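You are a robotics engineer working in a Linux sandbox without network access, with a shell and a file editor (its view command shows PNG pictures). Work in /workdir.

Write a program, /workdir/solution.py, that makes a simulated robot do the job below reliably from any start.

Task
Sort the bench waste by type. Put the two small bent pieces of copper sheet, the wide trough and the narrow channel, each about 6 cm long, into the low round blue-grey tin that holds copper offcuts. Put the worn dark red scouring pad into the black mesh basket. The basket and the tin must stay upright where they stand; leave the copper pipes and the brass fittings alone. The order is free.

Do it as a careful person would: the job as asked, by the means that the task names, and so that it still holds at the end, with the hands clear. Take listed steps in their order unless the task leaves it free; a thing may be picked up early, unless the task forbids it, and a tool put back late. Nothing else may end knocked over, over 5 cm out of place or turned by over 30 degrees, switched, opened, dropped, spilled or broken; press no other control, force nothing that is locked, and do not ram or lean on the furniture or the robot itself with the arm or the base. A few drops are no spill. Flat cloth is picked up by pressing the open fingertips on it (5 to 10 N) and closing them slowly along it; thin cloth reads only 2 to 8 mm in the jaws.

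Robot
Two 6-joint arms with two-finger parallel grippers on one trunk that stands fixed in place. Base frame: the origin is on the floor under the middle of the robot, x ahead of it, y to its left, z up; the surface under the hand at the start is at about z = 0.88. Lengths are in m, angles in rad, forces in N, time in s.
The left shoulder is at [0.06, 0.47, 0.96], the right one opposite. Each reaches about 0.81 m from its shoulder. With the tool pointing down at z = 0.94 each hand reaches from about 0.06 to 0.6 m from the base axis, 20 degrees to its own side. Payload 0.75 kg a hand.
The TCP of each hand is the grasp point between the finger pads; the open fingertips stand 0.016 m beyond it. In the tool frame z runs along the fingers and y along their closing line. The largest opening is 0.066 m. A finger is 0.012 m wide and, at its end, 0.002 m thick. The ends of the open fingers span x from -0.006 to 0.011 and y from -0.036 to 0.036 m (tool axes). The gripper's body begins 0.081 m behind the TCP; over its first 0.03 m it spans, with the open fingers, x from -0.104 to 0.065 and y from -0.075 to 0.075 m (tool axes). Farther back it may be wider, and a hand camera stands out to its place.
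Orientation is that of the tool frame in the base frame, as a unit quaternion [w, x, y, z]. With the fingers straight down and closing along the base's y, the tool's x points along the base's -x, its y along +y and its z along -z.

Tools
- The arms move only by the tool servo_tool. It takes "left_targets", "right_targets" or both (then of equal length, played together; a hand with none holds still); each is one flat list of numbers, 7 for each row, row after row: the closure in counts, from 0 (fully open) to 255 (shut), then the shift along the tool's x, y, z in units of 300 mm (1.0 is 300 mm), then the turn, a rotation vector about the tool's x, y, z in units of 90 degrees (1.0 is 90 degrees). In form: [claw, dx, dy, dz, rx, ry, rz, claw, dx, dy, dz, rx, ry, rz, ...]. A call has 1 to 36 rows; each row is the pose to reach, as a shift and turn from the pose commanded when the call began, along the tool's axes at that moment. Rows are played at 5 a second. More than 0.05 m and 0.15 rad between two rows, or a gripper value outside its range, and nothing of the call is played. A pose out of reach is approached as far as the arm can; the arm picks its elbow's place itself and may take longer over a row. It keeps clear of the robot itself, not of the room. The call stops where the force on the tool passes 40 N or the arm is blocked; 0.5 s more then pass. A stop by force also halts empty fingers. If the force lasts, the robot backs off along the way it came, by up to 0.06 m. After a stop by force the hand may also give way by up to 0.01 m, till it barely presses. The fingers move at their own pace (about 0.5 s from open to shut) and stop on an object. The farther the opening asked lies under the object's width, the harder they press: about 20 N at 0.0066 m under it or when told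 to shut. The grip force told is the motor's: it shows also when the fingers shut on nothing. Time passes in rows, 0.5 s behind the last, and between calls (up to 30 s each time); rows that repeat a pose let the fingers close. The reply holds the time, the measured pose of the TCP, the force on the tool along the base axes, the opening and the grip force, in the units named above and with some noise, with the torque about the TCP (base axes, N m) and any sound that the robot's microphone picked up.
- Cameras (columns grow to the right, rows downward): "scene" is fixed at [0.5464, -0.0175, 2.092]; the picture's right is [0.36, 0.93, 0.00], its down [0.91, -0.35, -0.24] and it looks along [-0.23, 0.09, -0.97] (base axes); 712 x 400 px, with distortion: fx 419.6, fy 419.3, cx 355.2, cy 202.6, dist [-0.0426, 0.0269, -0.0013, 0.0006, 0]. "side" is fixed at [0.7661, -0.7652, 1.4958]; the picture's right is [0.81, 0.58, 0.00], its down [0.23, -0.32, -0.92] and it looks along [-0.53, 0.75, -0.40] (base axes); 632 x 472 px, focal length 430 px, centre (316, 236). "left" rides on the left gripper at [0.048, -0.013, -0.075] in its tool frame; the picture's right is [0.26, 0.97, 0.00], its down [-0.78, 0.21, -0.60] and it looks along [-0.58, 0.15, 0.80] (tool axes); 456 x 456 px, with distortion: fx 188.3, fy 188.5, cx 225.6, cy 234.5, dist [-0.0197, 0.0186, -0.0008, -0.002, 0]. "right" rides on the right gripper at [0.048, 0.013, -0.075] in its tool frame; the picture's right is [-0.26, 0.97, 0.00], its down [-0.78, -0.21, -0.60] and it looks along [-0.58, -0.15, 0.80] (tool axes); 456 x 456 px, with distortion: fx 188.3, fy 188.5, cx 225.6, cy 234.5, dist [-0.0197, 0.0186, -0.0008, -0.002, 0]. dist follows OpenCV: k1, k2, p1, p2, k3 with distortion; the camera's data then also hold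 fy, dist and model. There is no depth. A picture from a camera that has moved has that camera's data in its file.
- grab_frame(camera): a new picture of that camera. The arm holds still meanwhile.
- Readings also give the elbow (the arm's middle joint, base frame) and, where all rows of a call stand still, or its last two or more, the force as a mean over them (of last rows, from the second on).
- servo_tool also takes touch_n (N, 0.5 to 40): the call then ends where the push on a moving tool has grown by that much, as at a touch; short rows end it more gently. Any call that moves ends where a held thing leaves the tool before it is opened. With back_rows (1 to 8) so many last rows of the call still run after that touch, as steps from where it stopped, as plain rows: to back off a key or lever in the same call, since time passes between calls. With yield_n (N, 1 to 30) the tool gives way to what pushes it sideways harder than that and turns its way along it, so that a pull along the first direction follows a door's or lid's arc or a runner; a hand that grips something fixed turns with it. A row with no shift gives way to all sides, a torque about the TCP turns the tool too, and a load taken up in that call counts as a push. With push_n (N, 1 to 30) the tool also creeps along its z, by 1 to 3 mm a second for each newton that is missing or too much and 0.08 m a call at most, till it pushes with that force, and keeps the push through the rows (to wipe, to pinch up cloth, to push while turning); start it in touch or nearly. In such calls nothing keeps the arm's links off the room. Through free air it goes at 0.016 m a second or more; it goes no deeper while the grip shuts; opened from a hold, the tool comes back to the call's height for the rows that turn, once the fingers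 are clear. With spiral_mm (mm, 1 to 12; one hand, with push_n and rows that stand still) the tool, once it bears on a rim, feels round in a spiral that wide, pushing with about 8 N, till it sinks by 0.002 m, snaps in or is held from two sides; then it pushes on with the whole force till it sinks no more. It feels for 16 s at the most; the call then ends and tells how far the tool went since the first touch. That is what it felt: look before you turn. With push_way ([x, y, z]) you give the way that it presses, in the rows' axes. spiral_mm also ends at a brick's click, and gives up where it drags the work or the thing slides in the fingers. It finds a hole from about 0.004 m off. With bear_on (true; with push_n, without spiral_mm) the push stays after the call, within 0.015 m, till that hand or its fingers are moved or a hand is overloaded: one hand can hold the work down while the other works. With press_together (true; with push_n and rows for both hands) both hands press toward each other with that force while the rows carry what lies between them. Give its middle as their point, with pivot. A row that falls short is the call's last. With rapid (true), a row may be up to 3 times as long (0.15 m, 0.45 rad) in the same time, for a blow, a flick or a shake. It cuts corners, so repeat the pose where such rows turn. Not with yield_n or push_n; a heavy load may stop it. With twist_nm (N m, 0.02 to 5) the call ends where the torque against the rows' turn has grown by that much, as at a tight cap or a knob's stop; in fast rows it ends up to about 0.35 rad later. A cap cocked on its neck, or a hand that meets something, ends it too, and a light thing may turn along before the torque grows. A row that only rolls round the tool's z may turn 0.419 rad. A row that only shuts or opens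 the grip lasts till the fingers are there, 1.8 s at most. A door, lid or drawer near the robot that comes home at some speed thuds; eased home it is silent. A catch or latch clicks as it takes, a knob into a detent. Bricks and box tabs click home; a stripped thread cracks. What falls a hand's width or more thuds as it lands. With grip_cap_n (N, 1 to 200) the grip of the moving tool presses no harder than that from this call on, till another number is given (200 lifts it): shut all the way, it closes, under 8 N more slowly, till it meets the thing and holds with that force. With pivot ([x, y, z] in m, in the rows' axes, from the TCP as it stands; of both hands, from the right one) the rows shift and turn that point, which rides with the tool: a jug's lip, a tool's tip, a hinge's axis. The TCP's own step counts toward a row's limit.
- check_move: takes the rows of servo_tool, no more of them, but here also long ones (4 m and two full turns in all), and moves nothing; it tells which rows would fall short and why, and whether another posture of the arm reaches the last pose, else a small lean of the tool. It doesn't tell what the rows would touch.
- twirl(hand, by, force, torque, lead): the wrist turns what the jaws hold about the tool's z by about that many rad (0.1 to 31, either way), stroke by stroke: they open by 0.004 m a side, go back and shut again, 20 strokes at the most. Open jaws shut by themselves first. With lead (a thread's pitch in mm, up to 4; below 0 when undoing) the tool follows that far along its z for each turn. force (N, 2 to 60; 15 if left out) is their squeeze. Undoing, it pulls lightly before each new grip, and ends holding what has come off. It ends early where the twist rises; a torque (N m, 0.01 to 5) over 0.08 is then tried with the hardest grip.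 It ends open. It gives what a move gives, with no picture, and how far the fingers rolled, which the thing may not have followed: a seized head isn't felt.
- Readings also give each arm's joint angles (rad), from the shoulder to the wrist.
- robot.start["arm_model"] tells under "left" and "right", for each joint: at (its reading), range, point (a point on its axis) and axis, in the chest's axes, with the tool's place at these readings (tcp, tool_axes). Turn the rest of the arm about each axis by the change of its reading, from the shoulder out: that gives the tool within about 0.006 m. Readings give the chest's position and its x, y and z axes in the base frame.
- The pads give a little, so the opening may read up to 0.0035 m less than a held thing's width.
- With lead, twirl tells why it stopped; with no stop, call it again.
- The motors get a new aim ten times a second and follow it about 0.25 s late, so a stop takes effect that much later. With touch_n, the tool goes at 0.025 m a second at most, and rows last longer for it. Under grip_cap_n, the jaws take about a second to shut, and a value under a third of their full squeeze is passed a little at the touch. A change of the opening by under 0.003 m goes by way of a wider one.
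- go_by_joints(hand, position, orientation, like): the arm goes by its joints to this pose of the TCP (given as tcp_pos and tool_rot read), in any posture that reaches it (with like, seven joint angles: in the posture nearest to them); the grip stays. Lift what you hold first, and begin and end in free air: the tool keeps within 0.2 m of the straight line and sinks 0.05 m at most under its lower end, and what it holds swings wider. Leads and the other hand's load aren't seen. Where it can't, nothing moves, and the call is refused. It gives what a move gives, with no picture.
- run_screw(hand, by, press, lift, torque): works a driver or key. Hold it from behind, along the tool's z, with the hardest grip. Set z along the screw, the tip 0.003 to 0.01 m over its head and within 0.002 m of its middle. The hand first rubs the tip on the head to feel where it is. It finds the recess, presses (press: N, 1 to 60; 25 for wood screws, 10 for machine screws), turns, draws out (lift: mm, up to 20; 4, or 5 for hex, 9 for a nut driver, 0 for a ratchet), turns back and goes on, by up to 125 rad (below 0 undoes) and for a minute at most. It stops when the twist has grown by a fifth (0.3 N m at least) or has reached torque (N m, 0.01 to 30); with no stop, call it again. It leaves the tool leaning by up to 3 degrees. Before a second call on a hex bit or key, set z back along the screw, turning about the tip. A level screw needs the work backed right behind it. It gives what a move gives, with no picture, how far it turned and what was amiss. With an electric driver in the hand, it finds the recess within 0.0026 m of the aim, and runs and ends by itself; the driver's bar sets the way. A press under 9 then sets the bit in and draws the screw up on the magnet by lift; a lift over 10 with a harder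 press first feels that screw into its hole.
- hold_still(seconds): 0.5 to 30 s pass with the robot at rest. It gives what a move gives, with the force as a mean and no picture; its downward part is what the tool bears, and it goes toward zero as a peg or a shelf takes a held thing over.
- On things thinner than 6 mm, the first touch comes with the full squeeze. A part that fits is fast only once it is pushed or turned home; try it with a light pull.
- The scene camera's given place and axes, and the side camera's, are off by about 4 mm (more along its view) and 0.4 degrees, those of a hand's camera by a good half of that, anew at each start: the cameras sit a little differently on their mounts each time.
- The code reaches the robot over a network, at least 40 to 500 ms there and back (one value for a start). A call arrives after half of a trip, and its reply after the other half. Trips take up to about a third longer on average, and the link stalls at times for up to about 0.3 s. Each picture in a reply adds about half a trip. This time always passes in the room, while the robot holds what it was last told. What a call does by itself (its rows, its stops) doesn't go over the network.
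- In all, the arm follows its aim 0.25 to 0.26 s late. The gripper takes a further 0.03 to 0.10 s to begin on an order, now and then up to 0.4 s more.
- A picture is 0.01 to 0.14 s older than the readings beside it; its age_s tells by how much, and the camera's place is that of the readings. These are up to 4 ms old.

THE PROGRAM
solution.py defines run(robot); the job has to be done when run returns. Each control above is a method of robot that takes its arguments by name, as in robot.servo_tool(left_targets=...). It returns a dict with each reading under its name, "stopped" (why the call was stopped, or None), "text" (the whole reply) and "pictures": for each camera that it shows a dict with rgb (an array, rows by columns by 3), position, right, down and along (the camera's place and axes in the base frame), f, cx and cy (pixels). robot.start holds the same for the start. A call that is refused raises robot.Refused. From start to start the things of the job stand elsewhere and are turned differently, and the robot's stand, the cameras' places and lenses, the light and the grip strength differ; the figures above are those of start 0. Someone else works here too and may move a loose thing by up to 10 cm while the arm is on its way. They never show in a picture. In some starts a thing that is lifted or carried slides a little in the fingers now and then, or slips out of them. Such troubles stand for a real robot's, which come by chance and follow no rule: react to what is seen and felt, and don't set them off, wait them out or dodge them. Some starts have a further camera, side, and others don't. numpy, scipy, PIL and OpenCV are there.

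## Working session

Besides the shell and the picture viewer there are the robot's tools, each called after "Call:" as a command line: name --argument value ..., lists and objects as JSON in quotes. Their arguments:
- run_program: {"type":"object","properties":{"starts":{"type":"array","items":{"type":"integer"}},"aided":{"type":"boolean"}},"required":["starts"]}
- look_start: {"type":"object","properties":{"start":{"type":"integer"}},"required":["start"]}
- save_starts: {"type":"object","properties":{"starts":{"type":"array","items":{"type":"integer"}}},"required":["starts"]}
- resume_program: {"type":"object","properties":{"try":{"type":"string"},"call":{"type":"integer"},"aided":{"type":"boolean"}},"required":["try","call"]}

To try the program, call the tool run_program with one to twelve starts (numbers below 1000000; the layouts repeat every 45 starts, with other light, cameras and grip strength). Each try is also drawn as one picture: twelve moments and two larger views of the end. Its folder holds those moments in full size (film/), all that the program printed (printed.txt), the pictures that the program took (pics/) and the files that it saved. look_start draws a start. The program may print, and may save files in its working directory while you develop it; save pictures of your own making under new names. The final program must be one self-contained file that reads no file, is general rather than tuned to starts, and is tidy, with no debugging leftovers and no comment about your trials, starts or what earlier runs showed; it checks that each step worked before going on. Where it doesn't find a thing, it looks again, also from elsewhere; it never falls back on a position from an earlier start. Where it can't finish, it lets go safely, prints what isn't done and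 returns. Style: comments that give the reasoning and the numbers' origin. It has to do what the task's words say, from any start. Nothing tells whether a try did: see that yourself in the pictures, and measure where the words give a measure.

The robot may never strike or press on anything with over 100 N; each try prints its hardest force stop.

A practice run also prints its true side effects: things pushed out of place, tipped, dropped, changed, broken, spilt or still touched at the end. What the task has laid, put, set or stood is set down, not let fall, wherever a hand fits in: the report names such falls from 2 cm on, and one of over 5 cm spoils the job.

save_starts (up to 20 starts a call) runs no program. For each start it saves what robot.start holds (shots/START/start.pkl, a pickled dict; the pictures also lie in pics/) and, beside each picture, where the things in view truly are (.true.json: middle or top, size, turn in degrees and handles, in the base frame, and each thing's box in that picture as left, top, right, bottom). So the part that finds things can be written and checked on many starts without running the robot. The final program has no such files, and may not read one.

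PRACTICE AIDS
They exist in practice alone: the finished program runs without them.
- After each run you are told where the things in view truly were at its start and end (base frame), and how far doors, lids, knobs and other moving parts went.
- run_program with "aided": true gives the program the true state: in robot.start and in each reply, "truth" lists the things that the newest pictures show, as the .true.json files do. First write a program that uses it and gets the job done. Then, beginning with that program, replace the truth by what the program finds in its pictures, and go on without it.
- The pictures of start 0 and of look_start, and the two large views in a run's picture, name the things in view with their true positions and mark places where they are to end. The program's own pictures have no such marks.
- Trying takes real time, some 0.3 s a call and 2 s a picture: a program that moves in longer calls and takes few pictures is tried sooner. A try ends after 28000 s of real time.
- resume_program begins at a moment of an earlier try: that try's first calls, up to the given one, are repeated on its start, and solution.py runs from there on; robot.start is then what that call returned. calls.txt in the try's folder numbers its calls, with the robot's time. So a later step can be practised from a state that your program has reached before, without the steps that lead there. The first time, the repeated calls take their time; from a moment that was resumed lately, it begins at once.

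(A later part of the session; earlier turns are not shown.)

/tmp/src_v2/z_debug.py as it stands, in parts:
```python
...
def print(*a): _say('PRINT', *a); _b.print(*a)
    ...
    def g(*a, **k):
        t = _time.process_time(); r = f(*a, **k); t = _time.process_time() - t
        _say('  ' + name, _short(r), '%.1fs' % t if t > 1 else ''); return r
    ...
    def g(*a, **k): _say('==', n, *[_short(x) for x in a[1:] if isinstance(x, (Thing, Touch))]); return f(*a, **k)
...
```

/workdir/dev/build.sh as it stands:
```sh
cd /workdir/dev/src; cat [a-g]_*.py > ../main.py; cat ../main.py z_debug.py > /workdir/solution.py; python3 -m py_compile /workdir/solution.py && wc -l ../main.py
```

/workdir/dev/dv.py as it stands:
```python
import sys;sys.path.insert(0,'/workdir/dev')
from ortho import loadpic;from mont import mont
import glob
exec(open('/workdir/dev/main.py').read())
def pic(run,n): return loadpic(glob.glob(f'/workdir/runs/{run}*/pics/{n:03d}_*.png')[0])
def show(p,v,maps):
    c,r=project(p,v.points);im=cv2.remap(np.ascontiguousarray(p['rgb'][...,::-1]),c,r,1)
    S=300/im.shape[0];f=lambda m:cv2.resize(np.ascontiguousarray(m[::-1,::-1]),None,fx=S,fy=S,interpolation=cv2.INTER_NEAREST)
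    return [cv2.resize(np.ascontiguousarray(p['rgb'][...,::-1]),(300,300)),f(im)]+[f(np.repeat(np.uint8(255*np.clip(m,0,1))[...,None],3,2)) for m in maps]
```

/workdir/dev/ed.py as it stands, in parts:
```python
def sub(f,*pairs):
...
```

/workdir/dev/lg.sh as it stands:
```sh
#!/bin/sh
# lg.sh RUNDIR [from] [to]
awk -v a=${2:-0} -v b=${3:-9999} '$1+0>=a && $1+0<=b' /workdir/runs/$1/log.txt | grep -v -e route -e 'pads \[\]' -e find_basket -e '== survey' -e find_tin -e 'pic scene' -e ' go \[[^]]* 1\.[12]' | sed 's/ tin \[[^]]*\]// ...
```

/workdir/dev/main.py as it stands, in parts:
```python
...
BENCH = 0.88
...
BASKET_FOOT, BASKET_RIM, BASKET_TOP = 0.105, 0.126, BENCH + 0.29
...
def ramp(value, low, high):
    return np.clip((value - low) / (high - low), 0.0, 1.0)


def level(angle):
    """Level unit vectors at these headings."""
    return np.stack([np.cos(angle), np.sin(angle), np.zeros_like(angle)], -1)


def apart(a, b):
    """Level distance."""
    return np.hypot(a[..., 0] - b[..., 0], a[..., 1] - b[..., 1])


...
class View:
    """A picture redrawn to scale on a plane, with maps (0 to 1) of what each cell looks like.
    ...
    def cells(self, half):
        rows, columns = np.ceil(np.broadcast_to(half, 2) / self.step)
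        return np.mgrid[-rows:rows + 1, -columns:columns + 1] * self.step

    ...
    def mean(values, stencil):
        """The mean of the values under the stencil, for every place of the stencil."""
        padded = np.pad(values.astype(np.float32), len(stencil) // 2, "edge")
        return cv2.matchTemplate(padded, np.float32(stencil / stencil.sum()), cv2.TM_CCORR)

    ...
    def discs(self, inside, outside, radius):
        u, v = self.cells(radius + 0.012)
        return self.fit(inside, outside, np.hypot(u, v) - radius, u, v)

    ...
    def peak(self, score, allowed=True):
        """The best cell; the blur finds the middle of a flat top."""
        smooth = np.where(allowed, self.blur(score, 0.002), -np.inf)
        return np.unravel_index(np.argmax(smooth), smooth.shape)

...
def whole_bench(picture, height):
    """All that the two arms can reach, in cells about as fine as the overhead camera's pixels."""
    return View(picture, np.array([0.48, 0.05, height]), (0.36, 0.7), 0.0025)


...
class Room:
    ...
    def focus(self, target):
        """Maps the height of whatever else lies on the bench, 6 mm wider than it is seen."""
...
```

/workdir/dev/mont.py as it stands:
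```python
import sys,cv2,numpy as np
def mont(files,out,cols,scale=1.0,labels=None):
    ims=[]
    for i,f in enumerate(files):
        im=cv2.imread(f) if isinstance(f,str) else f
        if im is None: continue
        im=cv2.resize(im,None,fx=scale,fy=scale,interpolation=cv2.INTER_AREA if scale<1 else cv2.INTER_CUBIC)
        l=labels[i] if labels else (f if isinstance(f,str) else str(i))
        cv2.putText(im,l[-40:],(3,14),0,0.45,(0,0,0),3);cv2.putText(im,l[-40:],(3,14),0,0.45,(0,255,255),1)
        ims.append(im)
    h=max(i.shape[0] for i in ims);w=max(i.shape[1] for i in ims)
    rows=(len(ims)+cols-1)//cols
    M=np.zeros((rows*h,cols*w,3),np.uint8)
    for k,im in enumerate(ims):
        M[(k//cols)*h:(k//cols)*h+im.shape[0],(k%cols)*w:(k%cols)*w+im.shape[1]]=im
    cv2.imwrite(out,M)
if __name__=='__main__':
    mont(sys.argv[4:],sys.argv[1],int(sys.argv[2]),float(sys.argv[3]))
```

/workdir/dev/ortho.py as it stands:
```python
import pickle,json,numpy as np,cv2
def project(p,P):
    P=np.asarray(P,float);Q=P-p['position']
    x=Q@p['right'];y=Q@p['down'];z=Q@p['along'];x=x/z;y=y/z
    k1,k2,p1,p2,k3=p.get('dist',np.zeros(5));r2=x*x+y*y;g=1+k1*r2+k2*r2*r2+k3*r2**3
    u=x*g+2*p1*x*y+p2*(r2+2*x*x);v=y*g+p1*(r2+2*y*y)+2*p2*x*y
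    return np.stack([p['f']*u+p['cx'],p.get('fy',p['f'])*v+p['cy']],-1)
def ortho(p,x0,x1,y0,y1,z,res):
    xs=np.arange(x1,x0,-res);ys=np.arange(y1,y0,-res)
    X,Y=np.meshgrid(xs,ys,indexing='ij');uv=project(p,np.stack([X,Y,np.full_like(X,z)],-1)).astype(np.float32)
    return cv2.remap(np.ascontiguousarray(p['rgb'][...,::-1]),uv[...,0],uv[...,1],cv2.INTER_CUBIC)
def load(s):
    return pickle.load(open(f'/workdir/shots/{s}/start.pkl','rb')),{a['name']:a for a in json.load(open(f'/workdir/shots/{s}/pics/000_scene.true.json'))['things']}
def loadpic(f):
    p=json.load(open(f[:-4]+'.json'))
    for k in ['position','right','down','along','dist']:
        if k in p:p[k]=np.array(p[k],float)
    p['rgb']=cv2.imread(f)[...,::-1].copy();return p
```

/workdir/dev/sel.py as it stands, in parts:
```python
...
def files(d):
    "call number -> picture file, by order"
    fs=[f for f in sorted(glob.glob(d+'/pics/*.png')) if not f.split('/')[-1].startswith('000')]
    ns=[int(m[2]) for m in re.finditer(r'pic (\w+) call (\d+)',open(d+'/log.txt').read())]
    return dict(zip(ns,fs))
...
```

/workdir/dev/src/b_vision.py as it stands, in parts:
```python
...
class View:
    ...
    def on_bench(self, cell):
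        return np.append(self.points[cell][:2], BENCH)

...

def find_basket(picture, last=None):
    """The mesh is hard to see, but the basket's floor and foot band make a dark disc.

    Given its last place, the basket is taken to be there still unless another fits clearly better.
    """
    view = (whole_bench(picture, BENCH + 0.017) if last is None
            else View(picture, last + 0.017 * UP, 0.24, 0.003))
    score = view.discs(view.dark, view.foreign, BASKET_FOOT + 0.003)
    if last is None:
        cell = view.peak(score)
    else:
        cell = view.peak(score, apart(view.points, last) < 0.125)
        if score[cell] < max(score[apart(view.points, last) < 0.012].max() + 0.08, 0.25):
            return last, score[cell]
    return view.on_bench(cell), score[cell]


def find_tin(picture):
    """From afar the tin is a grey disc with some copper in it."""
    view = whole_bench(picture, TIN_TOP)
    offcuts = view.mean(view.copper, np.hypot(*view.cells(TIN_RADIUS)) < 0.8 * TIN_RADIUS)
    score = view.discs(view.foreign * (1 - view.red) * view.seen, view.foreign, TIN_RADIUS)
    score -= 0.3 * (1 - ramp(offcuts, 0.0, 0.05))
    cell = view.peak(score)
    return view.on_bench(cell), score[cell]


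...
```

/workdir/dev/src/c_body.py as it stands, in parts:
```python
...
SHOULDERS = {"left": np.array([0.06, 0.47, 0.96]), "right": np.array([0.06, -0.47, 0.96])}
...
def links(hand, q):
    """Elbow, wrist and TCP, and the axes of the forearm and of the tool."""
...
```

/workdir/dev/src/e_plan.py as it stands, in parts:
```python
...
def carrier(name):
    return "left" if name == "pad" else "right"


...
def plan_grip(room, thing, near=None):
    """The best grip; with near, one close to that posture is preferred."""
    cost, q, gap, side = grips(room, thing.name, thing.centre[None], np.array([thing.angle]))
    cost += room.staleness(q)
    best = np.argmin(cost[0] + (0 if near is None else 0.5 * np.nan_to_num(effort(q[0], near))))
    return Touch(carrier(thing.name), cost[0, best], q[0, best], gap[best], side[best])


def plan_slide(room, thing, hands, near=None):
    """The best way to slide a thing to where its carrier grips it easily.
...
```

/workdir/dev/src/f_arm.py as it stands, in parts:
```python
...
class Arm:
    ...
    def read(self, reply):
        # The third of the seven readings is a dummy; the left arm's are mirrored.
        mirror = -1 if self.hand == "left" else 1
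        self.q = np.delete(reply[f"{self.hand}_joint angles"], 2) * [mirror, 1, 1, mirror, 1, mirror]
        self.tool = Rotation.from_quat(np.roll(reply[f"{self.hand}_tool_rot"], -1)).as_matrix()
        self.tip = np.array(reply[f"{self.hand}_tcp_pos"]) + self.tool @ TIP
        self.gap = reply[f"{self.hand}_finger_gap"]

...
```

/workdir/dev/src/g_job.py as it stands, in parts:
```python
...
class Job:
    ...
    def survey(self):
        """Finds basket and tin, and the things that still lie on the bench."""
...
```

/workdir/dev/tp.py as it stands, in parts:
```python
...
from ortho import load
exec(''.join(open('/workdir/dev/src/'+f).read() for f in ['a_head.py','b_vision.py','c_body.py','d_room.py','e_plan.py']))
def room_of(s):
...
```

View /workdir/view/a.png

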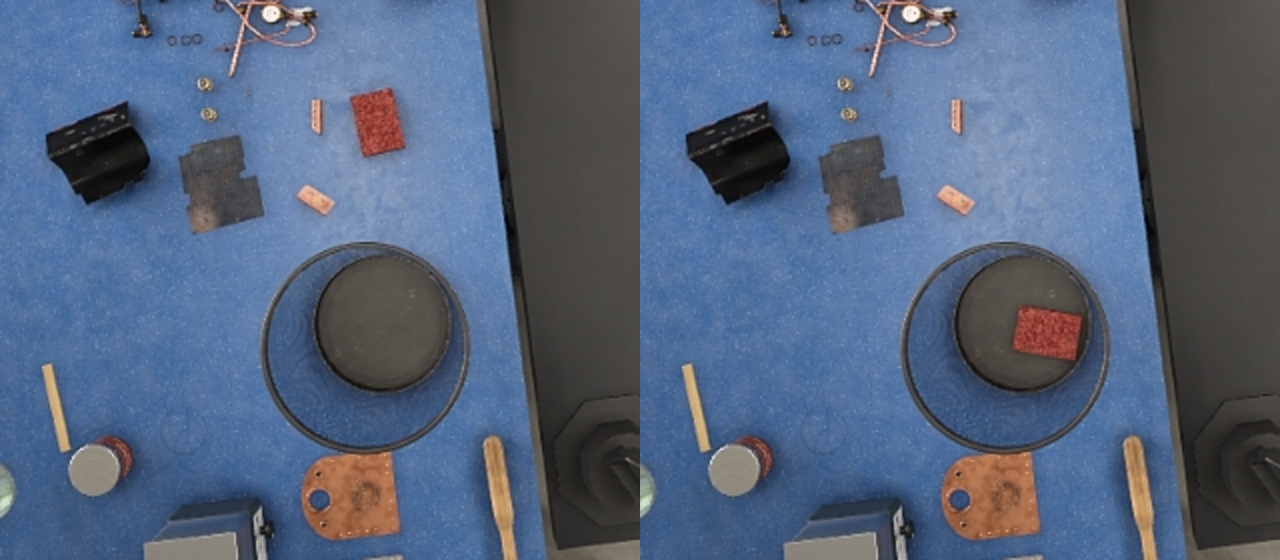

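```bash
cd /workdir; cat > dev/sets.py <<'E'
# all scene pictures with truth: (tag, file, truth dict, is_survey)
import glob,re,json,sys;sys.path.insert(0,'/workdir/dev')
import numpy as np
from sel import files
def scene_set(cam='scene',runs='0[12]*'):
    out=[]
    for d in sorted(glob.glob('/workdir/runs/'+runs)):
        try:L=open(d+'/log.txt').read().split('\n')
        except OSError:continue
        F=files(d)
        for i,l in enumerate(L):
            m=re.search(r'pic %s call (\d+)(.*)'%cam,l)
            if not m or int(m[1]) not in F or cam not in F[int(m[1])]:continue
            tr={k:np.array(eval(v)) for k,v in re.findall(r'(\w+) (\[[^\]]*\])',m[2])}
            out.append((d.split('/')[-1].replace('_start','s')+':'+m[1],F[int(m[1])],tr,'== survey' in L[i-1]))
    for s in range(35):
        f=f'/workdir/shots/{s}/pics/000_{cam}.png'
        try:t=json.load(open(f[:-4]+'.true.json'))
        except OSError:continue
        t=t if isinstance(t,list) else t.get('things',t)
        out.append((f'shot{s}',f,{x['name'].split()[-1]:np.array(x['centre']) for x in t if 'centre' in x},False))
    return out
E
ls shots/0 shots/0/pics; head -c 600 shots/0/pics/000_scene.true.json; python3 -c "
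import sys;sys.path.insert(0,'dev')
from sets import *
S=scene_set();print(len(S),sum(s[3] for s in S),sum('basket' in s[2] for s in S))
import collections;print(collections.Counter(s[0].split(':')[0] for s in S if s[3]))
"; du -sh runs; ls shots/*/pics/*side.png | wc -l
```

```text
shots/0:
pics
start.pkl

shots/0/pics:
000_left.json
000_left.png
000_left.true.json
000_right.json
000_right.png
000_right.true.json
000_scene.json
000_scene.png
000_scene.true.json
000_side.json
000_side.png
000_side.true.json
{"time_s": 0.0, "things": [{"name": "copper trough", "centre": [0.504, -0.043, 0.884], "size": [0.048, 0.063, 0.01], "yaw": 49.0, "tilt": 27, "foot_top_z": [0.864, 0.904], "box": [331, 286, 351, 306]}, {"name": "scrap tin", "centre": [0.371, -0.274, 0.903], "size": [0.084, 0.082, 0.045], "yaw": 46.0, "tilt": 0, "foot_top_z": [0.88, 0.925], "box": [230, 264, 263, 295]}, {"name": "copper channel", "centre": [0.572, -0.168, 0.884], "size": [0.057, 0.029, 0.008], "yaw": 166.0, "tilt": 1, "foot_top_z": [0.879, 0.888], "box": [302, 325, 314, 345]}, {"name": "scouring pad", "centre": [0.332, -0.093, 506 191 506
Counter({'024s28': 19, '017s2': 17, '017s5': 10, '018s6': 10, '018s13': 9, '024s17': 9, '017s4': 8, '017s6': 8, '023s18': 8, '024s7': 8, '017s0': 7, '018s2': 7, '024s22': 7, '018s0': 6, '018s9': 6, '024s14': 6, '018s5': 5, '023s27': 5, '023s7': 5, '024s21': 5, '016s3': 4, '017s1': 4, '023s10': 4, '023s20': 4, '023s8': 4, '015s3': 2, '019s0': 1, '020s34': 1, '021s12': 1, '022s5': 1})
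674M	runs
35
```

```bash
cd /workdir; cat > dev/bk.py <<'E'
exec(open('/workdir/dev/dv.py').read())
from sets import scene_set
import pickle,time
def parts(picture,last=None):
    foot = (whole_bench(picture, BENCH + 0.017))
    rim = whole_bench(picture, BASKET_TOP)
    old=foot.discs(foot.dark, foot.foreign, BASKET_FOOT + 0.003)
    disc=foot.discs(np.maximum(foot.dark,foot.red), foot.foreign, BASKET_FOOT + 0.003)
    disc2=foot.discs(foot.foreign*foot.seen, foot.foreign, BASKET_FOOT + 0.003)
    L=np.log(rim.light+8)
    line=ramp(cv2.morphologyEx(L,cv2.MORPH_BLACKHAT,np.ones((7,7),np.uint8)),0.1,0.35)
    depth=np.hypot(*rim.cells(BASKET_RIM+0.016))-BASKET_RIM
    ring=rim.mean(line,abs(depth)<0.003)-rim.mean(line,abs(abs(depth)-0.011)<0.003)
    return foot,dict(old=old,disc=disc,disc2=disc2,ring=ring)
if __name__=='__main__':
  R=[]
  for tag,f,tr,sv in scene_set():
    if not(sv or tag.startswith('shot')):continue
    if tag.startswith('024s28') and int(tag.split(':')[1])>100:continue
    v,m=parts(loadpic(f));m['sum']=(m['disc']+cv2.dilate(m['ring'],np.ones((3,3))))/2;m['sum2']=(m['disc2']+cv2.dilate(m['ring'],np.ones((3,3))))/2
    d=apart(v.points,tr['basket'])
    r={k:(s[d<0.025].max(),s[d>0.04].max(),*(v.points[v.peak(s,d<0.04)]-tr['basket'])[:2]) for k,s in m.items()}
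    R.append((tag,r))
  pickle.dump(R,open('/tmp/bk.pkl','wb'))
  for k in R[0][1]:
    A=np.array([r[k] for _,r in R]);o=np.argsort(A[:,0]-A[:,1])
    print(k,'true min/med %.2f %.2f'%(A[:,0].min(),np.median(A[:,0])),'false max/med %.2f %.2f'%(A[:,1].max(),np.median(A[:,1])),'off',A[:,2:].mean(0).round(4),A[:,2:].std(0).round(4),[(R[i][0],A[i,:2].round(2).tolist()) for i in o[:4]])
E
cd dev; time python3 bk.py
```

```text
old true min/med 0.38 0.66 false max/med 0.37 0.32 off [0.0017 0.0023] [0.0064 0.0061] [('024s17:59', [0.39, 0.35]), ('018s0:73', [0.51, 0.36]), ('018s0:50', [0.51, 0.36]), ('018s0:116', [0.51, 0.37])]
disc true min/med 0.51 0.83 false max/med 0.37 0.32 off [0.0017 0.0023] [0.0064 0.0061] [('shot31', [0.51, 0.36]), ('024s17:3', [0.52, 0.35]), ('024s17:19', [0.52, 0.34]), ('shot17', [0.53, 0.34])]
disc2 true min/med 0.68 0.88 false max/med 0.51 0.48 off [0.0018 0.0023] [0.0064 0.0061] [('024s17:3', [0.68, 0.51]), ('024s17:19', [0.68, 0.51]), ('024s17:59', [0.68, 0.51]), ('shot17', [0.69, 0.51])]
ring true min/med 0.29 0.63 false max/med 0.19 0.14 off [-0.0007 -0.0032] [0.0051 0.0049] [('shot28', [0.29, 0.13]), ('023s27:3', [0.35, 0.15]), ('023s27:23', [0.35, 0.15]), ('shot27', [0.36, 0.15])]
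sum true min/med 0.49 0.65 false max/med 0.21 0.18 off [0.0004 0.0001] [0.0052 0.0054] [('023s27:85', [0.5, 0.18]), ('023s27:112', [0.5, 0.18]), ('023s27:58', [0.5, 0.18]), ('023s27:3', [0.51, 0.18])]
sum2 true min/med 0.50 0.70 false max/med 0.30 0.26 off [0.0004 0.0001] [0.0052 0.0054] [('shot27', [0.52, 0.27]), ('023s27:3', [0.52, 0.27]), ('023s27:23', [0.52, 0.27]), ('shot33', [0.53, 0.26])]
real	1m16.471s
user	1m14.694s
sys	0m2.424s
```

```bash
cd /workdir/dev; cat > bk2.py <<'E'
exec(open('/workdir/dev/dv.py').read())
from sets import scene_set
R={}
for tag,f,tr,sv in scene_set():
    if not tag.startswith('shot'):continue
    p=loadpic(f)
    for H in (BASKET_TOP-0.004,):
      rim=View(p,np.array([*tr['basket'][:2],H]),0.2,0.0025)
      L=np.log(rim.light+8)
      for k,lo,hi in((7,0.1,0.35),(7,0.05,0.2),(9,0.1,0.3),(9,0.05,0.2)):
        line=ramp(cv2.morphologyEx(L,cv2.MORPH_BLACKHAT,np.ones((k,k),np.uint8)),lo,hi)
        for r in (0.123,0.126,0.129):
            depth=np.hypot(*rim.cells(r+0.016))-r
            ring=rim.mean(line,abs(depth)<0.003)-rim.mean(line,abs(abs(depth)-0.011)<0.003)
            R.setdefault((H,k,lo,hi,r),[]).append(ring[apart(rim.points,tr['basket'])<0.025].max())
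for k,v in R.items():print(k,np.round([np.min(v),np.median(v)],2),np.argsort(v)[:3])
E
python3 bk2.py; python3 - <<'E'
import cv2,numpy as np
ims=[cv2.imread(f'/workdir/shots/{s}/pics/000_scene.png')[100:400,200:560] for s in (27,28,31,33)]
cv2.imwrite('/workdir/view/a.png',np.hstack(ims))
E
```

```text
(1.166, 7, 0.1, 0.35, 0.123) [0.27 0.55] [28 27 23]
(1.166, 7, 0.1, 0.35, 0.126) [0.3  0.66] [28 27 23]
(1.166, 7, 0.1, 0.35, 0.129) [0.29 0.47] [28 10 33]
(1.166, 7, 0.05, 0.2, 0.123) [0.25 0.61] [28 27 23]
(1.166, 7, 0.05, 0.2, 0.126) [0.32 0.7 ] [28 27 23]
(1.166, 7, 0.05, 0.2, 0.129) [0.31 0.46] [28 10 33]
(1.166, 9, 0.1, 0.3, 0.123) [0.24 0.56] [28 23 32]
(1.166, 9, 0.1, 0.3, 0.126) [0.28 0.65] [28 27 23]
(1.166, 9, 0.1, 0.3, 0.129) [0.28 0.48] [28 10 27]
(1.166, 9, 0.05, 0.2, 0.123) [0.23 0.6 ] [28 27 23]
(1.166, 9, 0.05, 0.2, 0.126) [0.29 0.65] [28 27 23]
(1.166, 9, 0.05, 0.2, 0.129) [0.28 0.45] [28 27 10]
```

View /workdir/view/a.png

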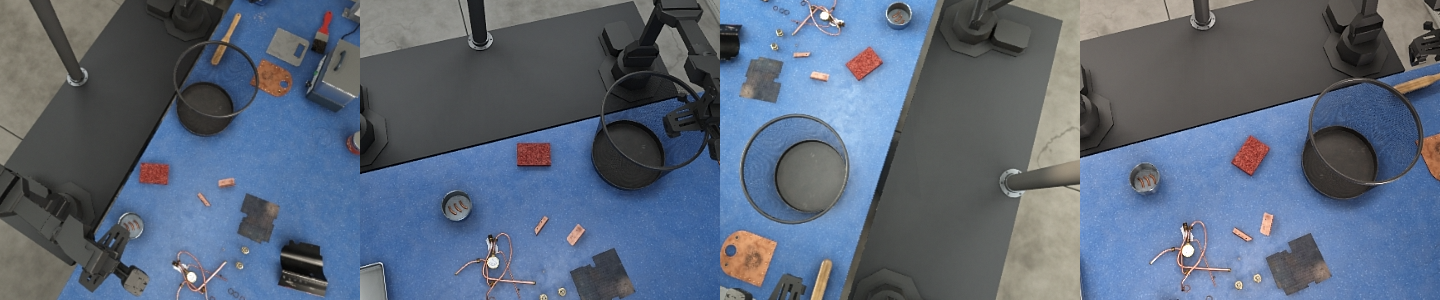

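```bash
cd /workdir/dev; cp -r src /tmp/src_v3; PYTHONPATH=. python3 - <<'E'
from ed import sub
sub('b_vision.py', ('def find_basket(picture, last=None):','def find_tin(picture):'), '''def find_basket(picture, last=None):
    """The mesh is hard to see, but its floor is a dark disc and its rim a thin dark ring.

    Either alone can be faint; together they score over 0.45, and anything else under 0.25.
    Given its last place, the basket is taken to be there still unless another fits clearly better.
    """
    foot, rim = [whole_bench(picture, height) if last is None
                 else View(picture, np.append(last[:2], height), 0.27, 0.0025)
                 for height in (BENCH + 0.017, BASKET_TOP)]
    disc = foot.discs(np.maximum(foot.dark, foot.red), foot.foreign, BASKET_FOOT + 0.003)
    lines = ramp(cv2.morphologyEx(np.log(rim.light + 8), cv2.MORPH_BLACKHAT, np.ones((7, 7))),
                 0.07, 0.3)
    off = abs(np.hypot(*rim.cells(BASKET_RIM + 0.016)) - BASKET_RIM)
    ring = rim.mean(lines, off < 0.003) - rim.mean(lines, abs(off - 0.011) < 0.003)
    score = (disc + cv2.dilate(ring, np.ones((3, 3)))) / 2
    if last is None:
        cell = foot.peak(score)
    else:
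        cell = foot.peak(score, apart(foot.points, last) < 0.125)
        if score[cell] < max(score[apart(foot.points, last) < 0.012].max() + 0.08, 0.25):
            return last, score[cell]
    return foot.on_bench(cell), score[cell]


''')
E
grep -n "def find_tin" src/b_vision.py; cat ed.py
```

```text
173:def find_tin(picture):
def sub(f,*pairs):
    f='/workdir/dev/src/'+f;s=open(f).read()
    for a,b in zip(pairs[::2],pairs[1::2]):
        if isinstance(a,tuple):
            i=s.index(a[0]);j=s.index(a[1],i) if a[1] else len(s);s=s[:i]+b+s[j:]
        else:
            assert s.count(a)==1,(s.count(a),a);s=s.replace(a,b)
    open(f,'w').write(s)
```

```bash
cd /workdir/dev; sh build.sh; cat > bk3.py <<'E'
exec(open('/workdir/dev/dv.py').read())
from sets import scene_set
import time
rng=np.random.default_rng(0);ref={};A=[];B=[];t0=time.time()
for tag,f,tr,sv in scene_set():
    if tag.startswith('shot'):continue
    p=loadpic(f);run=tag.split(':')[0]
    if sv:
        if run=='024s28' and run in ref:continue
        b,s=find_basket(p);ref[run]=b-tr['basket'];A.append((s,apart(b,tr['basket']),tag));continue
    if run not in ref:continue
    here=tr['basket']+ref[run]
    b,s=find_basket(p,here)
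    mv=level(np.array(rng.uniform(0,6.28)))*rng.uniform(0.03,0.1)
    b2,s2=find_basket(p,here+mv)
    B.append((apart(b,here),s,apart(b2,here),s2,tag))
print(time.time()-t0)
print('survey',sorted(A)[:3],max(A,key=lambda a:a[1]))
print('watch n',len(B),'false alarms',[(round(b[0],3),round(b[1],2),b[4]) for b in B if b[0]>0.012])
print('missed moves',sum(b[2]>0.02 for b in B),[(round(b[1],2),b[4]) for b in B if b[2]>0.02][:40])
E
python3 bk3.py
```

```text
1180 ../main.py
93.7316198348999
survey [(np.float32(0.5009399), np.float64(0.014508618128546978), '024s17:80'), (np.float32(0.5009638), np.float64(0.014508618128546978), '024s17:98'), (np.float32(0.50226617), np.float64(0.009708243919473808), '023s27:58')] (np.float32(0.5009399), np.float64(0.014508618128546978), '024s17:80')
watch n 280 false alarms []
missed moves 0 []
```

```bash
cd /workdir; sh dev/lg.sh 024_start28 | awk '{print}' | sed -n 1,200p | cut -c1-130 | grep -v ' go ' | head -90
```

```text
 5.7 pieces [trough(0.5275 0.1075 a120 s0.90), channel(0.4775 0.0225 a130 s0.87)] 1.4s
 5.7 pads [pad(0.2750 0.0575 a76 s0.85)] 
 5.7 plan_grip Touch(left c0.02 tilt45 hd-14 d0.356 gap0.066) 
 5.7 == carry pad(0.2750 0.0575 a76 s0.85) Touch(left c0.02 tilt45 hd-14 d0.356 gap0.066)
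 20.4 pic left call 12 trough [0.527, 0.114, 0.884] channel [0.477, 0.026, 0.884]
 20.4 pads [pad(0.2735 0.0485 a73 s0.83)] 
 20.4 plan_grip Touch(left c0.02 tilt45 hd-17 d0.357 gap0.066) 
 22.0 pic left call 14 trough [0.527, 0.114, 0.884] channel [0.477, 0.026, 0.884]
 22.0 near_corner pad(0.2698 0.0554 a73 s0.85) 
 22.0 plan_grip Touch(left c0.02 tilt45 hd-17 d0.351 gap0.066) 
 29.1 l land [0.279 0.087 0.887] low 0.872 898.3 894.4 891.4 889.0 888.0 887.5 887.2 887.4 F [-1. 0. 10.]
 43.3 l jaws [0.272 0.064 0.889] F [-1. 6. 12.] g 0.008 16.5
 45.9 STOP call 24 stopped in row 5 (left hand): the held thing left the tool
 45.9 PRINT Carrying the pad: stopped in row 5 (left hand): the held thing left the tool
 45.9 pic left call 25 trough [0.527, 0.114, 0.884] channel [0.477, 0.026, 0.884]
 45.9 in_hand [False, 0.004] 
 45.9 PRINT Looking again: the pad is not in the hand.
 56.7 pieces [trough(0.5275 0.1075 a120 s0.90), channel(0.4775 0.0225 a130 s0.87)] 
 56.7 pads [pad(0.2800 0.0625 a79 s0.84)] 
 56.7 plan_grip Touch(left c0.02 tilt45 hd-11 d0.424 gap0.066) 
 56.7 == carry pad(0.2800 0.0625 a79 s0.84) Touch(left c0.02 tilt45 hd-11 d0.424 gap0.066)
 71.2 pic left call 41 trough [0.527, 0.114, 0.884] channel [0.477, 0.026, 0.884]
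 71.2 pads [pad(0.2815 0.0550 a77 s0.79)] 
 71.2 plan_grip Touch(left c0.02 tilt45 hd-13 d0.427 gap0.066) 
 72.8 pic left call 43 trough [0.527, 0.114, 0.884] channel [0.477, 0.026, 0.884]
 72.8 near_corner pad(0.2774 0.0569 a77 s0.84) 
 72.8 plan_grip Touch(left c0.02 tilt45 hd-13 d0.425 gap0.066) 
 80.2 l land [0.268 0.024 0.887] low 0.872 896.7 893.4 891.4 889.5 888.3 887.6 887.1 887.2 F [-1. -1. 11.]
 94.4 l jaws [0.272 0.047 0.888] F [-2. -5. 12.] g 0.008 12.4
 96.0 == put_in_basket
 96.0 plan_descent arr(20, 6) 
116.4 l jaws [0.317 0.344 0.974] F [-11. 6. -0.] g 0.0257 0.0
124.5 pieces [trough(0.5275 0.1075 a120 s0.91), channel(0.4775 0.0225 a130 s0.87)] 
124.5 plan_grip Touch(none) 
124.5 plan_slide Touch(right c1.15 tilt50 hd51 d0.596 gap0.003 by [-0.2 0.05]) 2.0s
124.5 == slide trough(0.5275 0.1075 a120 s0.91) Touch(right c1.15 tilt50 hd51 d0.596 gap0.003 by [-0.2 0.05])
135.4 pic right call 70 trough [0.527, 0.114, 0.884] channel [0.477, 0.026, 0.884]
135.4 pieces [trough(0.5290 0.1225 a120 s0.90), trough(0.5410 0.1450 a10 s0.17)] 1.3s
135.4 plan_slide Touch(none) 
135.4 PRINT Looking again: the trough lies out of reach.
145.0 pieces [trough(0.5275 0.1075 a120 s0.90), channel(0.4775 0.0225 a130 s0.87)] 
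145.0 plan_grip Touch(none) 
145.0 plan_slide Touch(right c1.15 tilt50 hd51 d0.596 gap0.003 by [-0.2 0.05]) 1.5s
145.0 == slide trough(0.5275 0.1075 a120 s0.90) Touch(right c1.15 tilt50 hd51 d0.596 gap0.003 by [-0.2 0.05])
155.3 pic right call 76 trough [0.527, 0.114, 0.884] channel [0.477, 0.026, 0.884]
155.3 pieces [trough(0.5305 0.1240 a120 s0.89), channel(0.5455 0.1420 a150 s0.15)] 1.1s
155.3 plan_slide Touch(none) 
155.3 PRINT Looking again: the trough lies out of reach.
164.6 pieces [trough(0.5275 0.1075 a120 s0.90), channel(0.4775 0.0225 a130 s0.87)] 
164.6 plan_grip Touch(none) 
164.6 plan_slide Touch(right c1.15 tilt50 hd51 d0.596 gap0.003 by [-0.2 0.05]) 1.3s
164.6 == slide trough(0.5275 0.1075 a120 s0.90) Touch(right c1.15 tilt50 hd51 d0.596 gap0.003 by [-0.2 0.05])
175.0 pic right call 82 trough [0.527, 0.114, 0.884] channel [0.477, 0.026, 0.884]
175.0 pieces [trough(0.5290 0.1240 a120 s0.90), channel(0.5440 0.1420 a155 s0.15)] 1.0s
175.0 plan_slide Touch(none) 
175.0 PRINT Looking again: the trough lies out of reach.
184.3 pieces [trough(0.5275 0.1075 a120 s0.90), channel(0.4775 0.0225 a130 s0.87)] 1.1s
184.3 plan_grip Touch(none) 
184.3 plan_slide Touch(right c1.15 tilt50 hd51 d0.596 gap0.003 by [-0.2 0.05]) 3.2s
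184.3 == slide trough(0.5275 0.1075 a120 s0.90) Touch(right c1.15 tilt50 hd51 d0.596 gap0.003 by [-0.2 0.05])
196.9 pic right call 88 trough [0.527, 0.114, 0.884] channel [0.477, 0.026, 0.884]
196.9 pieces [trough(0.5305 0.1255 a120 s0.89), channel(0.5470 0.1420 a150 s0.14)] 1.2s
196.9 plan_slide Touch(none) 
196.9 PRINT Looking again: the trough lies out of reach.
206.6 pieces [trough(0.5275 0.1075 a120 s0.90), channel(0.4775 0.0225 a130 s0.87)] 1.2s
206.6 plan_grip Touch(none) 
206.6 plan_slide Touch(right c1.15 tilt50 hd51 d0.596 gap0.003 by [-0.2 0.05]) 1.2s
206.6 == slide trough(0.5275 0.1075 a120 s0.90) Touch(right c1.15 tilt50 hd51 d0.596 gap0.003 by [-0.2 0.05])
217.2 pic right call 94 trough [0.527, 0.114, 0.884] channel [0.477, 0.026, 0.884]
217.2 pieces [trough(0.5305 0.1240 a120 s0.90), channel(0.5455 0.1420 a150 s0.17)] 1.1s
217.2 plan_slide Touch(none) 
217.2 PRINT Looking again: the trough lies out of reach.
226.5 pieces [trough(0.5275 0.1075 a120 s0.90), channel(0.4775 0.0225 a130 s0.87)] 1.0s
226.5 plan_grip Touch(none) 
226.5 plan_slide Touch(right c1.15 tilt50 hd51 d0.596 gap0.003 by [-0.2 0.05]) 1.4s
226.5 == slide trough(0.5275 0.1075 a120 s0.90) Touch(right c1.15 tilt50 hd51 d0.596 gap0.003 by [-0.2 0.05])
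237.3 pic right call 100 trough [0.527, 0.114, 0.884] channel [0.477, 0.026, 0.884]
237.3 pieces [trough(0.5290 0.1225 a120 s0.90), channel(0.5410 0.1450 a175 s0.17)] 1.2s
237.3 plan_slide Touch(none) 
237.3 PRINT Looking again: the trough lies out of reach.
246.8 pieces [trough(0.5275 0.1075 a120 s0.90), channel(0.4775 0.0225 a130 s0.87)] 
246.8 plan_grip Touch(none) 
246.8 plan_slide Touch(right c1.15 tilt50 hd51 d0.596 gap0.003 by [-0.2 0.05]) 1.5s
246.8 == slide trough(0.5275 0.1075 a120 s0.90) Touch(right c1.15 tilt50 hd51 d0.596 gap0.003 by [-0.2 0.05])
257.4 pic right call 106 trough [0.527, 0.114, 0.884] channel [0.477, 0.026, 0.884]
257.4 pieces [trough(0.5305 0.1255 a120 s0.89), channel(0.5590 0.1195 a50 s0.12)] 1.5s
257.4 plan_slide Touch(none) 
257.4 PRINT Looking again: the trough lies out of reach.
267.2 pieces [trough(0.5275 0.1075 a120 s0.90), channel(0.4775 0.0225 a130 s0.87)] 1.0s
267.2 plan_grip Touch(none) 
```

```bash
cd /workdir/dev; cat /tmp/pp.py; grep -E ' go |route' ../runs/024_start28/log.txt | sed -n 20,34p | cut -c1-170
```

```text
exec(open('/workdir/dev/dv.py').read())
import pickle,time
for s in range(35):
    st=pickle.load(open(f'/workdir/shots/{s}/start.pkl','rb'))
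    class R: start=st
    j=Job(R);j.pictures=lambda:iter([st['pictures']['scene'],st['pictures']['side']])
    try:j.survey()
    except Setback as e: print(s,e);continue
    for t in j.room.things:
        if t.name!='pad':continue
        j.room.focus(t);t0=time.time();g=plan_grip(j.room,t);R_=tool_pose('left',g.q)[1]
        o='%d grip %.2f tilt %.0f rel %.0f'%(s,g.cost,np.degrees(np.arccos(-R_[2,2])),(np.degrees(np.arctan2(R_[1,1],R_[0,1])-t.angle)+90+45)%180-45)
        if g.cost>0.3:
            sl=plan_slide(j.room,t,list(SHOULDERS));o+=' slide %.2f %s %s %.1fs'%(sl.cost,sl.hand,None if sl.way is None else (tool_pose(sl.hand,sl.way[-1])[0]-tool_pose(sl.hand,sl.way[0])[0]).round(2)[:2],time.time()-t0)
        try:d=plan_descent(j.room,'left');p,R_=tool_pose('left',d[-1]);o+='  depth %.3f tilt %.0f'%((p+R_@TIP)[2],np.degrees(np.arccos(-R_[2,2])))
        except Setback: o+=' NO DESCENT'
        print(o)
 72.8 l go [0.267 0.016 0.919] err [-1. -2.  1.] dq [ -1.   1.  -9. -14.  -1.  13.] F [-1. 16. -1.] g 0.0659 
 74.2 l go [0.267 0.024 0.897] err [ 1.  2. -0.] dq [ -2.   2.   4.  13.   7. -16.] F [ 0. -0.  5.] g 0.0659 
 96.0 l go [0.275 0.047 0.977] err [  1.   5. -11.] dq [ 10.  11.   9. -27.  -2.   3.] F [ 2. -9. -4.] g 0.0078 
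 96.0   route [[-1.341  0.23   1.118  1.402  1.456 -1.454], [-0.634 -0.214  1.047 -0.311  1.125 -0.704], [-0.457 -0.247  1.03  -0.     1.748  0.   ]]
100.3 l go [0.368 0.079 1.268] err [-0.  0. -5.] dq [ 1. -1. 15. -4.  1.  4.] F [ -3.  19. -12.] g 0.0078 
103.9 l go [0.374 0.167 1.35 ] err [1. 1. 3.] dq [  2.  -6.   7.   1. -15.   3.] F [-0. -1. -9.] g 0.0078 
107.6 l go [0.344 0.332 1.3  ] err [-1.  2.  0.] dq [ 15.  -3.   1. -14.   3.   3.] F [  0.  -2. -10.] g 0.0078 
115.2 l go [0.318 0.343 0.975] err [-0.  0. -0.] dq [-4. -5.  6.  5. -5.  3.] F [-12.   4.  -7.] g 0.0078 
121.4 l go [0.346 0.33  1.3  ] err [1. 0. 0.] dq [ 5.  3. -5. -5.  4. -0.] F [ -8.   6. -20.] g 0.0256 
124.5 l go [0.287 0.579 1.222] err [ 1. -0. -1.] dq [ -5.   0.   4.   3.  -5. -12.] F [ 8.  2. 14.] g 0.0302 
135.4 r go [0.505 0.062 0.965] err [-0. -0. -7.] dq [  1.  -0.  22.  -2. -16.  -5.] F [-18. -22.  -4.] g 0.0452 
145.0 r go [ 0.282 -0.58   1.223] err [-3. -1.  1.] dq [-21.   1.  -8.  14.  17. -10.] F [ 7. -2.  9.] g 0.03 
155.3 r go [0.508 0.063 0.968] err [ 3.  1. -5.] dq [ -1.  21. -27.  -6.   8. -12.] F [-15. -17.  -2.] g 0.0452 
164.6 r go [ 0.281 -0.58   1.224] err [-5. -1.  1.] dq [-23.  -4.  -7.  14.  17. -12.] F [ 7. -0.  8.] g 0.0299 
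175.0 r go [0.506 0.062 0.969] err [ 1.  0. -3.] dq [  2.   5.   1. -11.  -4.  -2.] F [-17. -23.  -5.] g 0.045 
```

```bash
cd /workdir/dev; cat > pp2.py <<'E'
exec(open('/workdir/dev/dv.py').read())
import pickle,time
def desc(t):
    if t.q is None or np.isnan(t.q).any():return 'none'
    e,w,p,f,R=links(t.hand,t.q)
    return '%s c%.2f t%.0f d%.3f'%(t.hand[0],t.cost,np.degrees(np.arccos(-R[2,2])),np.linalg.norm(w-SHOULDERS[t.hand]))
for s in ([int(a) for a in sys.argv[1:]] or range(35)):
    st=pickle.load(open(f'/workdir/shots/{s}/start.pkl','rb'))
    class R: start=st
    j=Job(R);j.pictures=lambda:iter([st['pictures']['scene'],st['pictures']['side']])
    try:j.survey()
    except Setback as e: print(s,e);continue
    o='%2d'%s
    for t in j.room.things:
        j.room.focus(t);g=plan_grip(j.room,t)
        o+=' | %s r%.2f %s'%(t.name[:2],apart(t.centre,SHOULDERS[carrier(t.name)]),desc(g))
        if g.cost>0.3: o+=' SL '+desc(plan_slide(j.room,t,list(SHOULDERS)))
    print(o,flush=True)
E
time python3 pp2.py
```

```text
 0 | pa r0.62 l c0.02 t45 d0.494 | ch r0.59 r c0.02 t22 d0.542 | tr r0.61 r c0.10 t44 d0.553
 1 | pa r0.66 l c0.17 t38 d0.527 | tr r0.67 r c0.31 t50 d0.555 SL r c0.32 t43 d0.546 | ch r0.62 r c0.23 t44 d0.563
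 2 | pa r0.56 l c0.02 t45 d0.413 | tr r0.68 r c0.64 t50 d0.556 SL r c0.35 t43 d0.563 | ch r0.63 r c0.42 t50 d0.559 SL r c0.28 t33 d0.537
 3 | pa r0.57 l c0.04 t45 d0.458 | tr r0.60 r c0.02 t22 d0.537 | ch r0.54 r c0.01 t12 d0.531
 4 | pa r0.50 l c0.02 t45 d0.385 | tr r0.76 none SL l c0.83 t50 d0.531 | ch r0.68 r c0.14 t44 d0.560
 5 | pa r0.58 l c0.04 t45 d0.448 | tr r0.65 r c0.06 t37 d0.552 | ch r0.59 r c0.07 t37 d0.551
 6 | pa r0.67 l c0.02 t45 d0.532 | ch r0.55 r c0.01 t12 d0.547 | tr r0.56 r c0.11 t30 d0.561
 7 | pa r0.62 l c0.02 t45 d0.531 | tr r0.64 r c0.05 t37 d0.544 | ch r0.60 r c0.07 t37 d0.547
 8 | pa r0.59 l c0.02 t45 d0.500 | tr r0.56 r c0.01 t12 d0.547 | ch r0.50 r c0.00 t0 d0.517
 9 | pa r0.63 l c0.02 t45 d0.519 | ch r0.58 r c0.02 t22 d0.545 | tr r0.65 r c0.69 t50 d0.561 SL r c0.47 t43 d0.545
10 | pa r0.53 l c0.02 t45 d0.512 | tr r0.67 r c0.07 t44 d0.536 | ch r0.61 r c0.03 t30 d0.544
11 | pa r0.57 l c0.02 t45 d0.494 | tr r0.66 r c0.07 t44 d0.536 | ch r0.64 r c0.05 t37 d0.538
12 | pa r0.63 l c0.02 t45 d0.476 | tr r0.65 r c0.18 t44 d0.555 | ch r0.56 r c0.01 t12 d0.546
13 | pa r0.70 l c0.15 t45 d0.549 | tr r0.72 r c0.83 t50 d0.582 SL r c0.54 t50 d0.577 | ch r0.64 r c0.15 t44 d0.562
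14 | pa r0.51 l c0.02 t45 d0.386 | tr r0.62 r c0.09 t44 d0.550 | ch r0.64 r c0.43 t50 d0.559 SL r c0.29 t33 d0.550
15 | pa r0.64 l c0.06 t38 d0.497 | tr r0.58 r c0.02 t22 d0.542 | ch r0.58 r c0.02 t22 d0.546
16 | pa r0.66 l c0.02 t45 d0.509 | tr r0.57 r c0.06 t30 d0.551 | ch r0.60 r c0.02 t22 d0.544
17 | pa r0.69 l c0.43 t50 d0.574 SL r c0.25 t0 d0.505 | tr r0.65 r c0.87 t50 d0.574 SL r c0.32 t43 d0.540 | ch r0.54 r c0.01 t12 d0.531
18 | pa r0.72 l c0.45 t50 d0.570 SL r c0.28 t20 d0.534 | tr r0.63 r c0.12 t44 d0.557 | ch r0.65 r c0.62 t50 d0.573 SL r c0.87 t50 d0.518
19 | pa r0.67 l c0.02 t45 d0.515 | tr r0.65 r c0.09 t44 d0.553 | ch r0.65 r c0.05 t37 d0.537
20 | pa r0.68 l c0.02 t45 d0.529 | tr r0.63 r c0.07 t37 d0.549 | ch r0.56 r c0.02 t22 d0.536
21 | pa r0.68 l c0.02 t45 d0.508 | tr r0.57 r c0.02 t22 d0.549 | ch r0.58 r c0.37 t44 d0.448 SL r c0.25 t33 d0.501
22 | pa r0.44 l c0.02 t45 d0.290 | tr r0.85 none SL l c0.39 t20 d0.524 | ch r0.76 none SL l c0.36 t43 d0.534
23 | pa r0.54 l c0.16 t45 d0.425 | tr r0.66 r c0.05 t37 d0.545 | ch r0.58 r c0.02 t22 d0.537
24 | pa r0.68 l c0.02 t45 d0.523 | tr r0.63 r c0.07 t37 d0.541 | ch r0.61 r c0.24 t44 d0.564
25 | pa r0.63 l c0.02 t38 d0.488 | tr r0.68 r c0.46 t50 d0.564 SL r c0.34 t43 d0.555 | ch r0.63 r c0.07 t37 d0.543
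26 | pa r0.53 l c0.02 t45 d0.481 | ch r0.58 r c0.04 t30 d0.552 | tr r0.64 r c0.07 t37 d0.548
27 the basket or the tin cannot be found
28 | pa r0.47 l c0.02 t45 d0.355 | tr r0.74 none SL r c1.16 t50 d0.596 | ch r0.65 r c0.58 t44 d0.552 SL r c0.31 t43 d0.539
29 | pa r0.54 l c0.02 t45 d0.392 | tr r0.69 r c0.11 t44 d0.557 | ch r0.62 r c0.03 t30 d0.546
30 | pa r0.73 l c0.25 t50 d0.568 | tr r0.59 r c0.21 t30 d0.554 | ch r0.56 r c0.01 t12 d0.539
31 | pa r0.75 l c0.46 t50 d0.575 SL r c0.26 t0 d0.432 | tr r0.56 r c0.01 t12 d0.541 | ch r0.60 r c0.02 t22 d0.539
32 | pa r0.67 l c0.13 t38 d0.544 | tr r0.67 r c0.23 t50 d0.549 | ch r0.58 r c0.07 t30 d0.554
33 | pa r0.53 l c0.02 t38 d0.398 | tr r0.66 r c0.47 t50 d0.564 SL r c0.31 t43 d0.555 | ch r0.62 r c0.03 t30 d0.529
34 | pa r0.59 l c0.12 t45 d0.536 | tr r0.67 r c0.58 t50 d0.572 SL r c0.33 t50 d0.551 | ch r0.62 r c0.04 t30 d0.552
real	1m33.480s
user	1m13.509s
sys	0m20.178s
```

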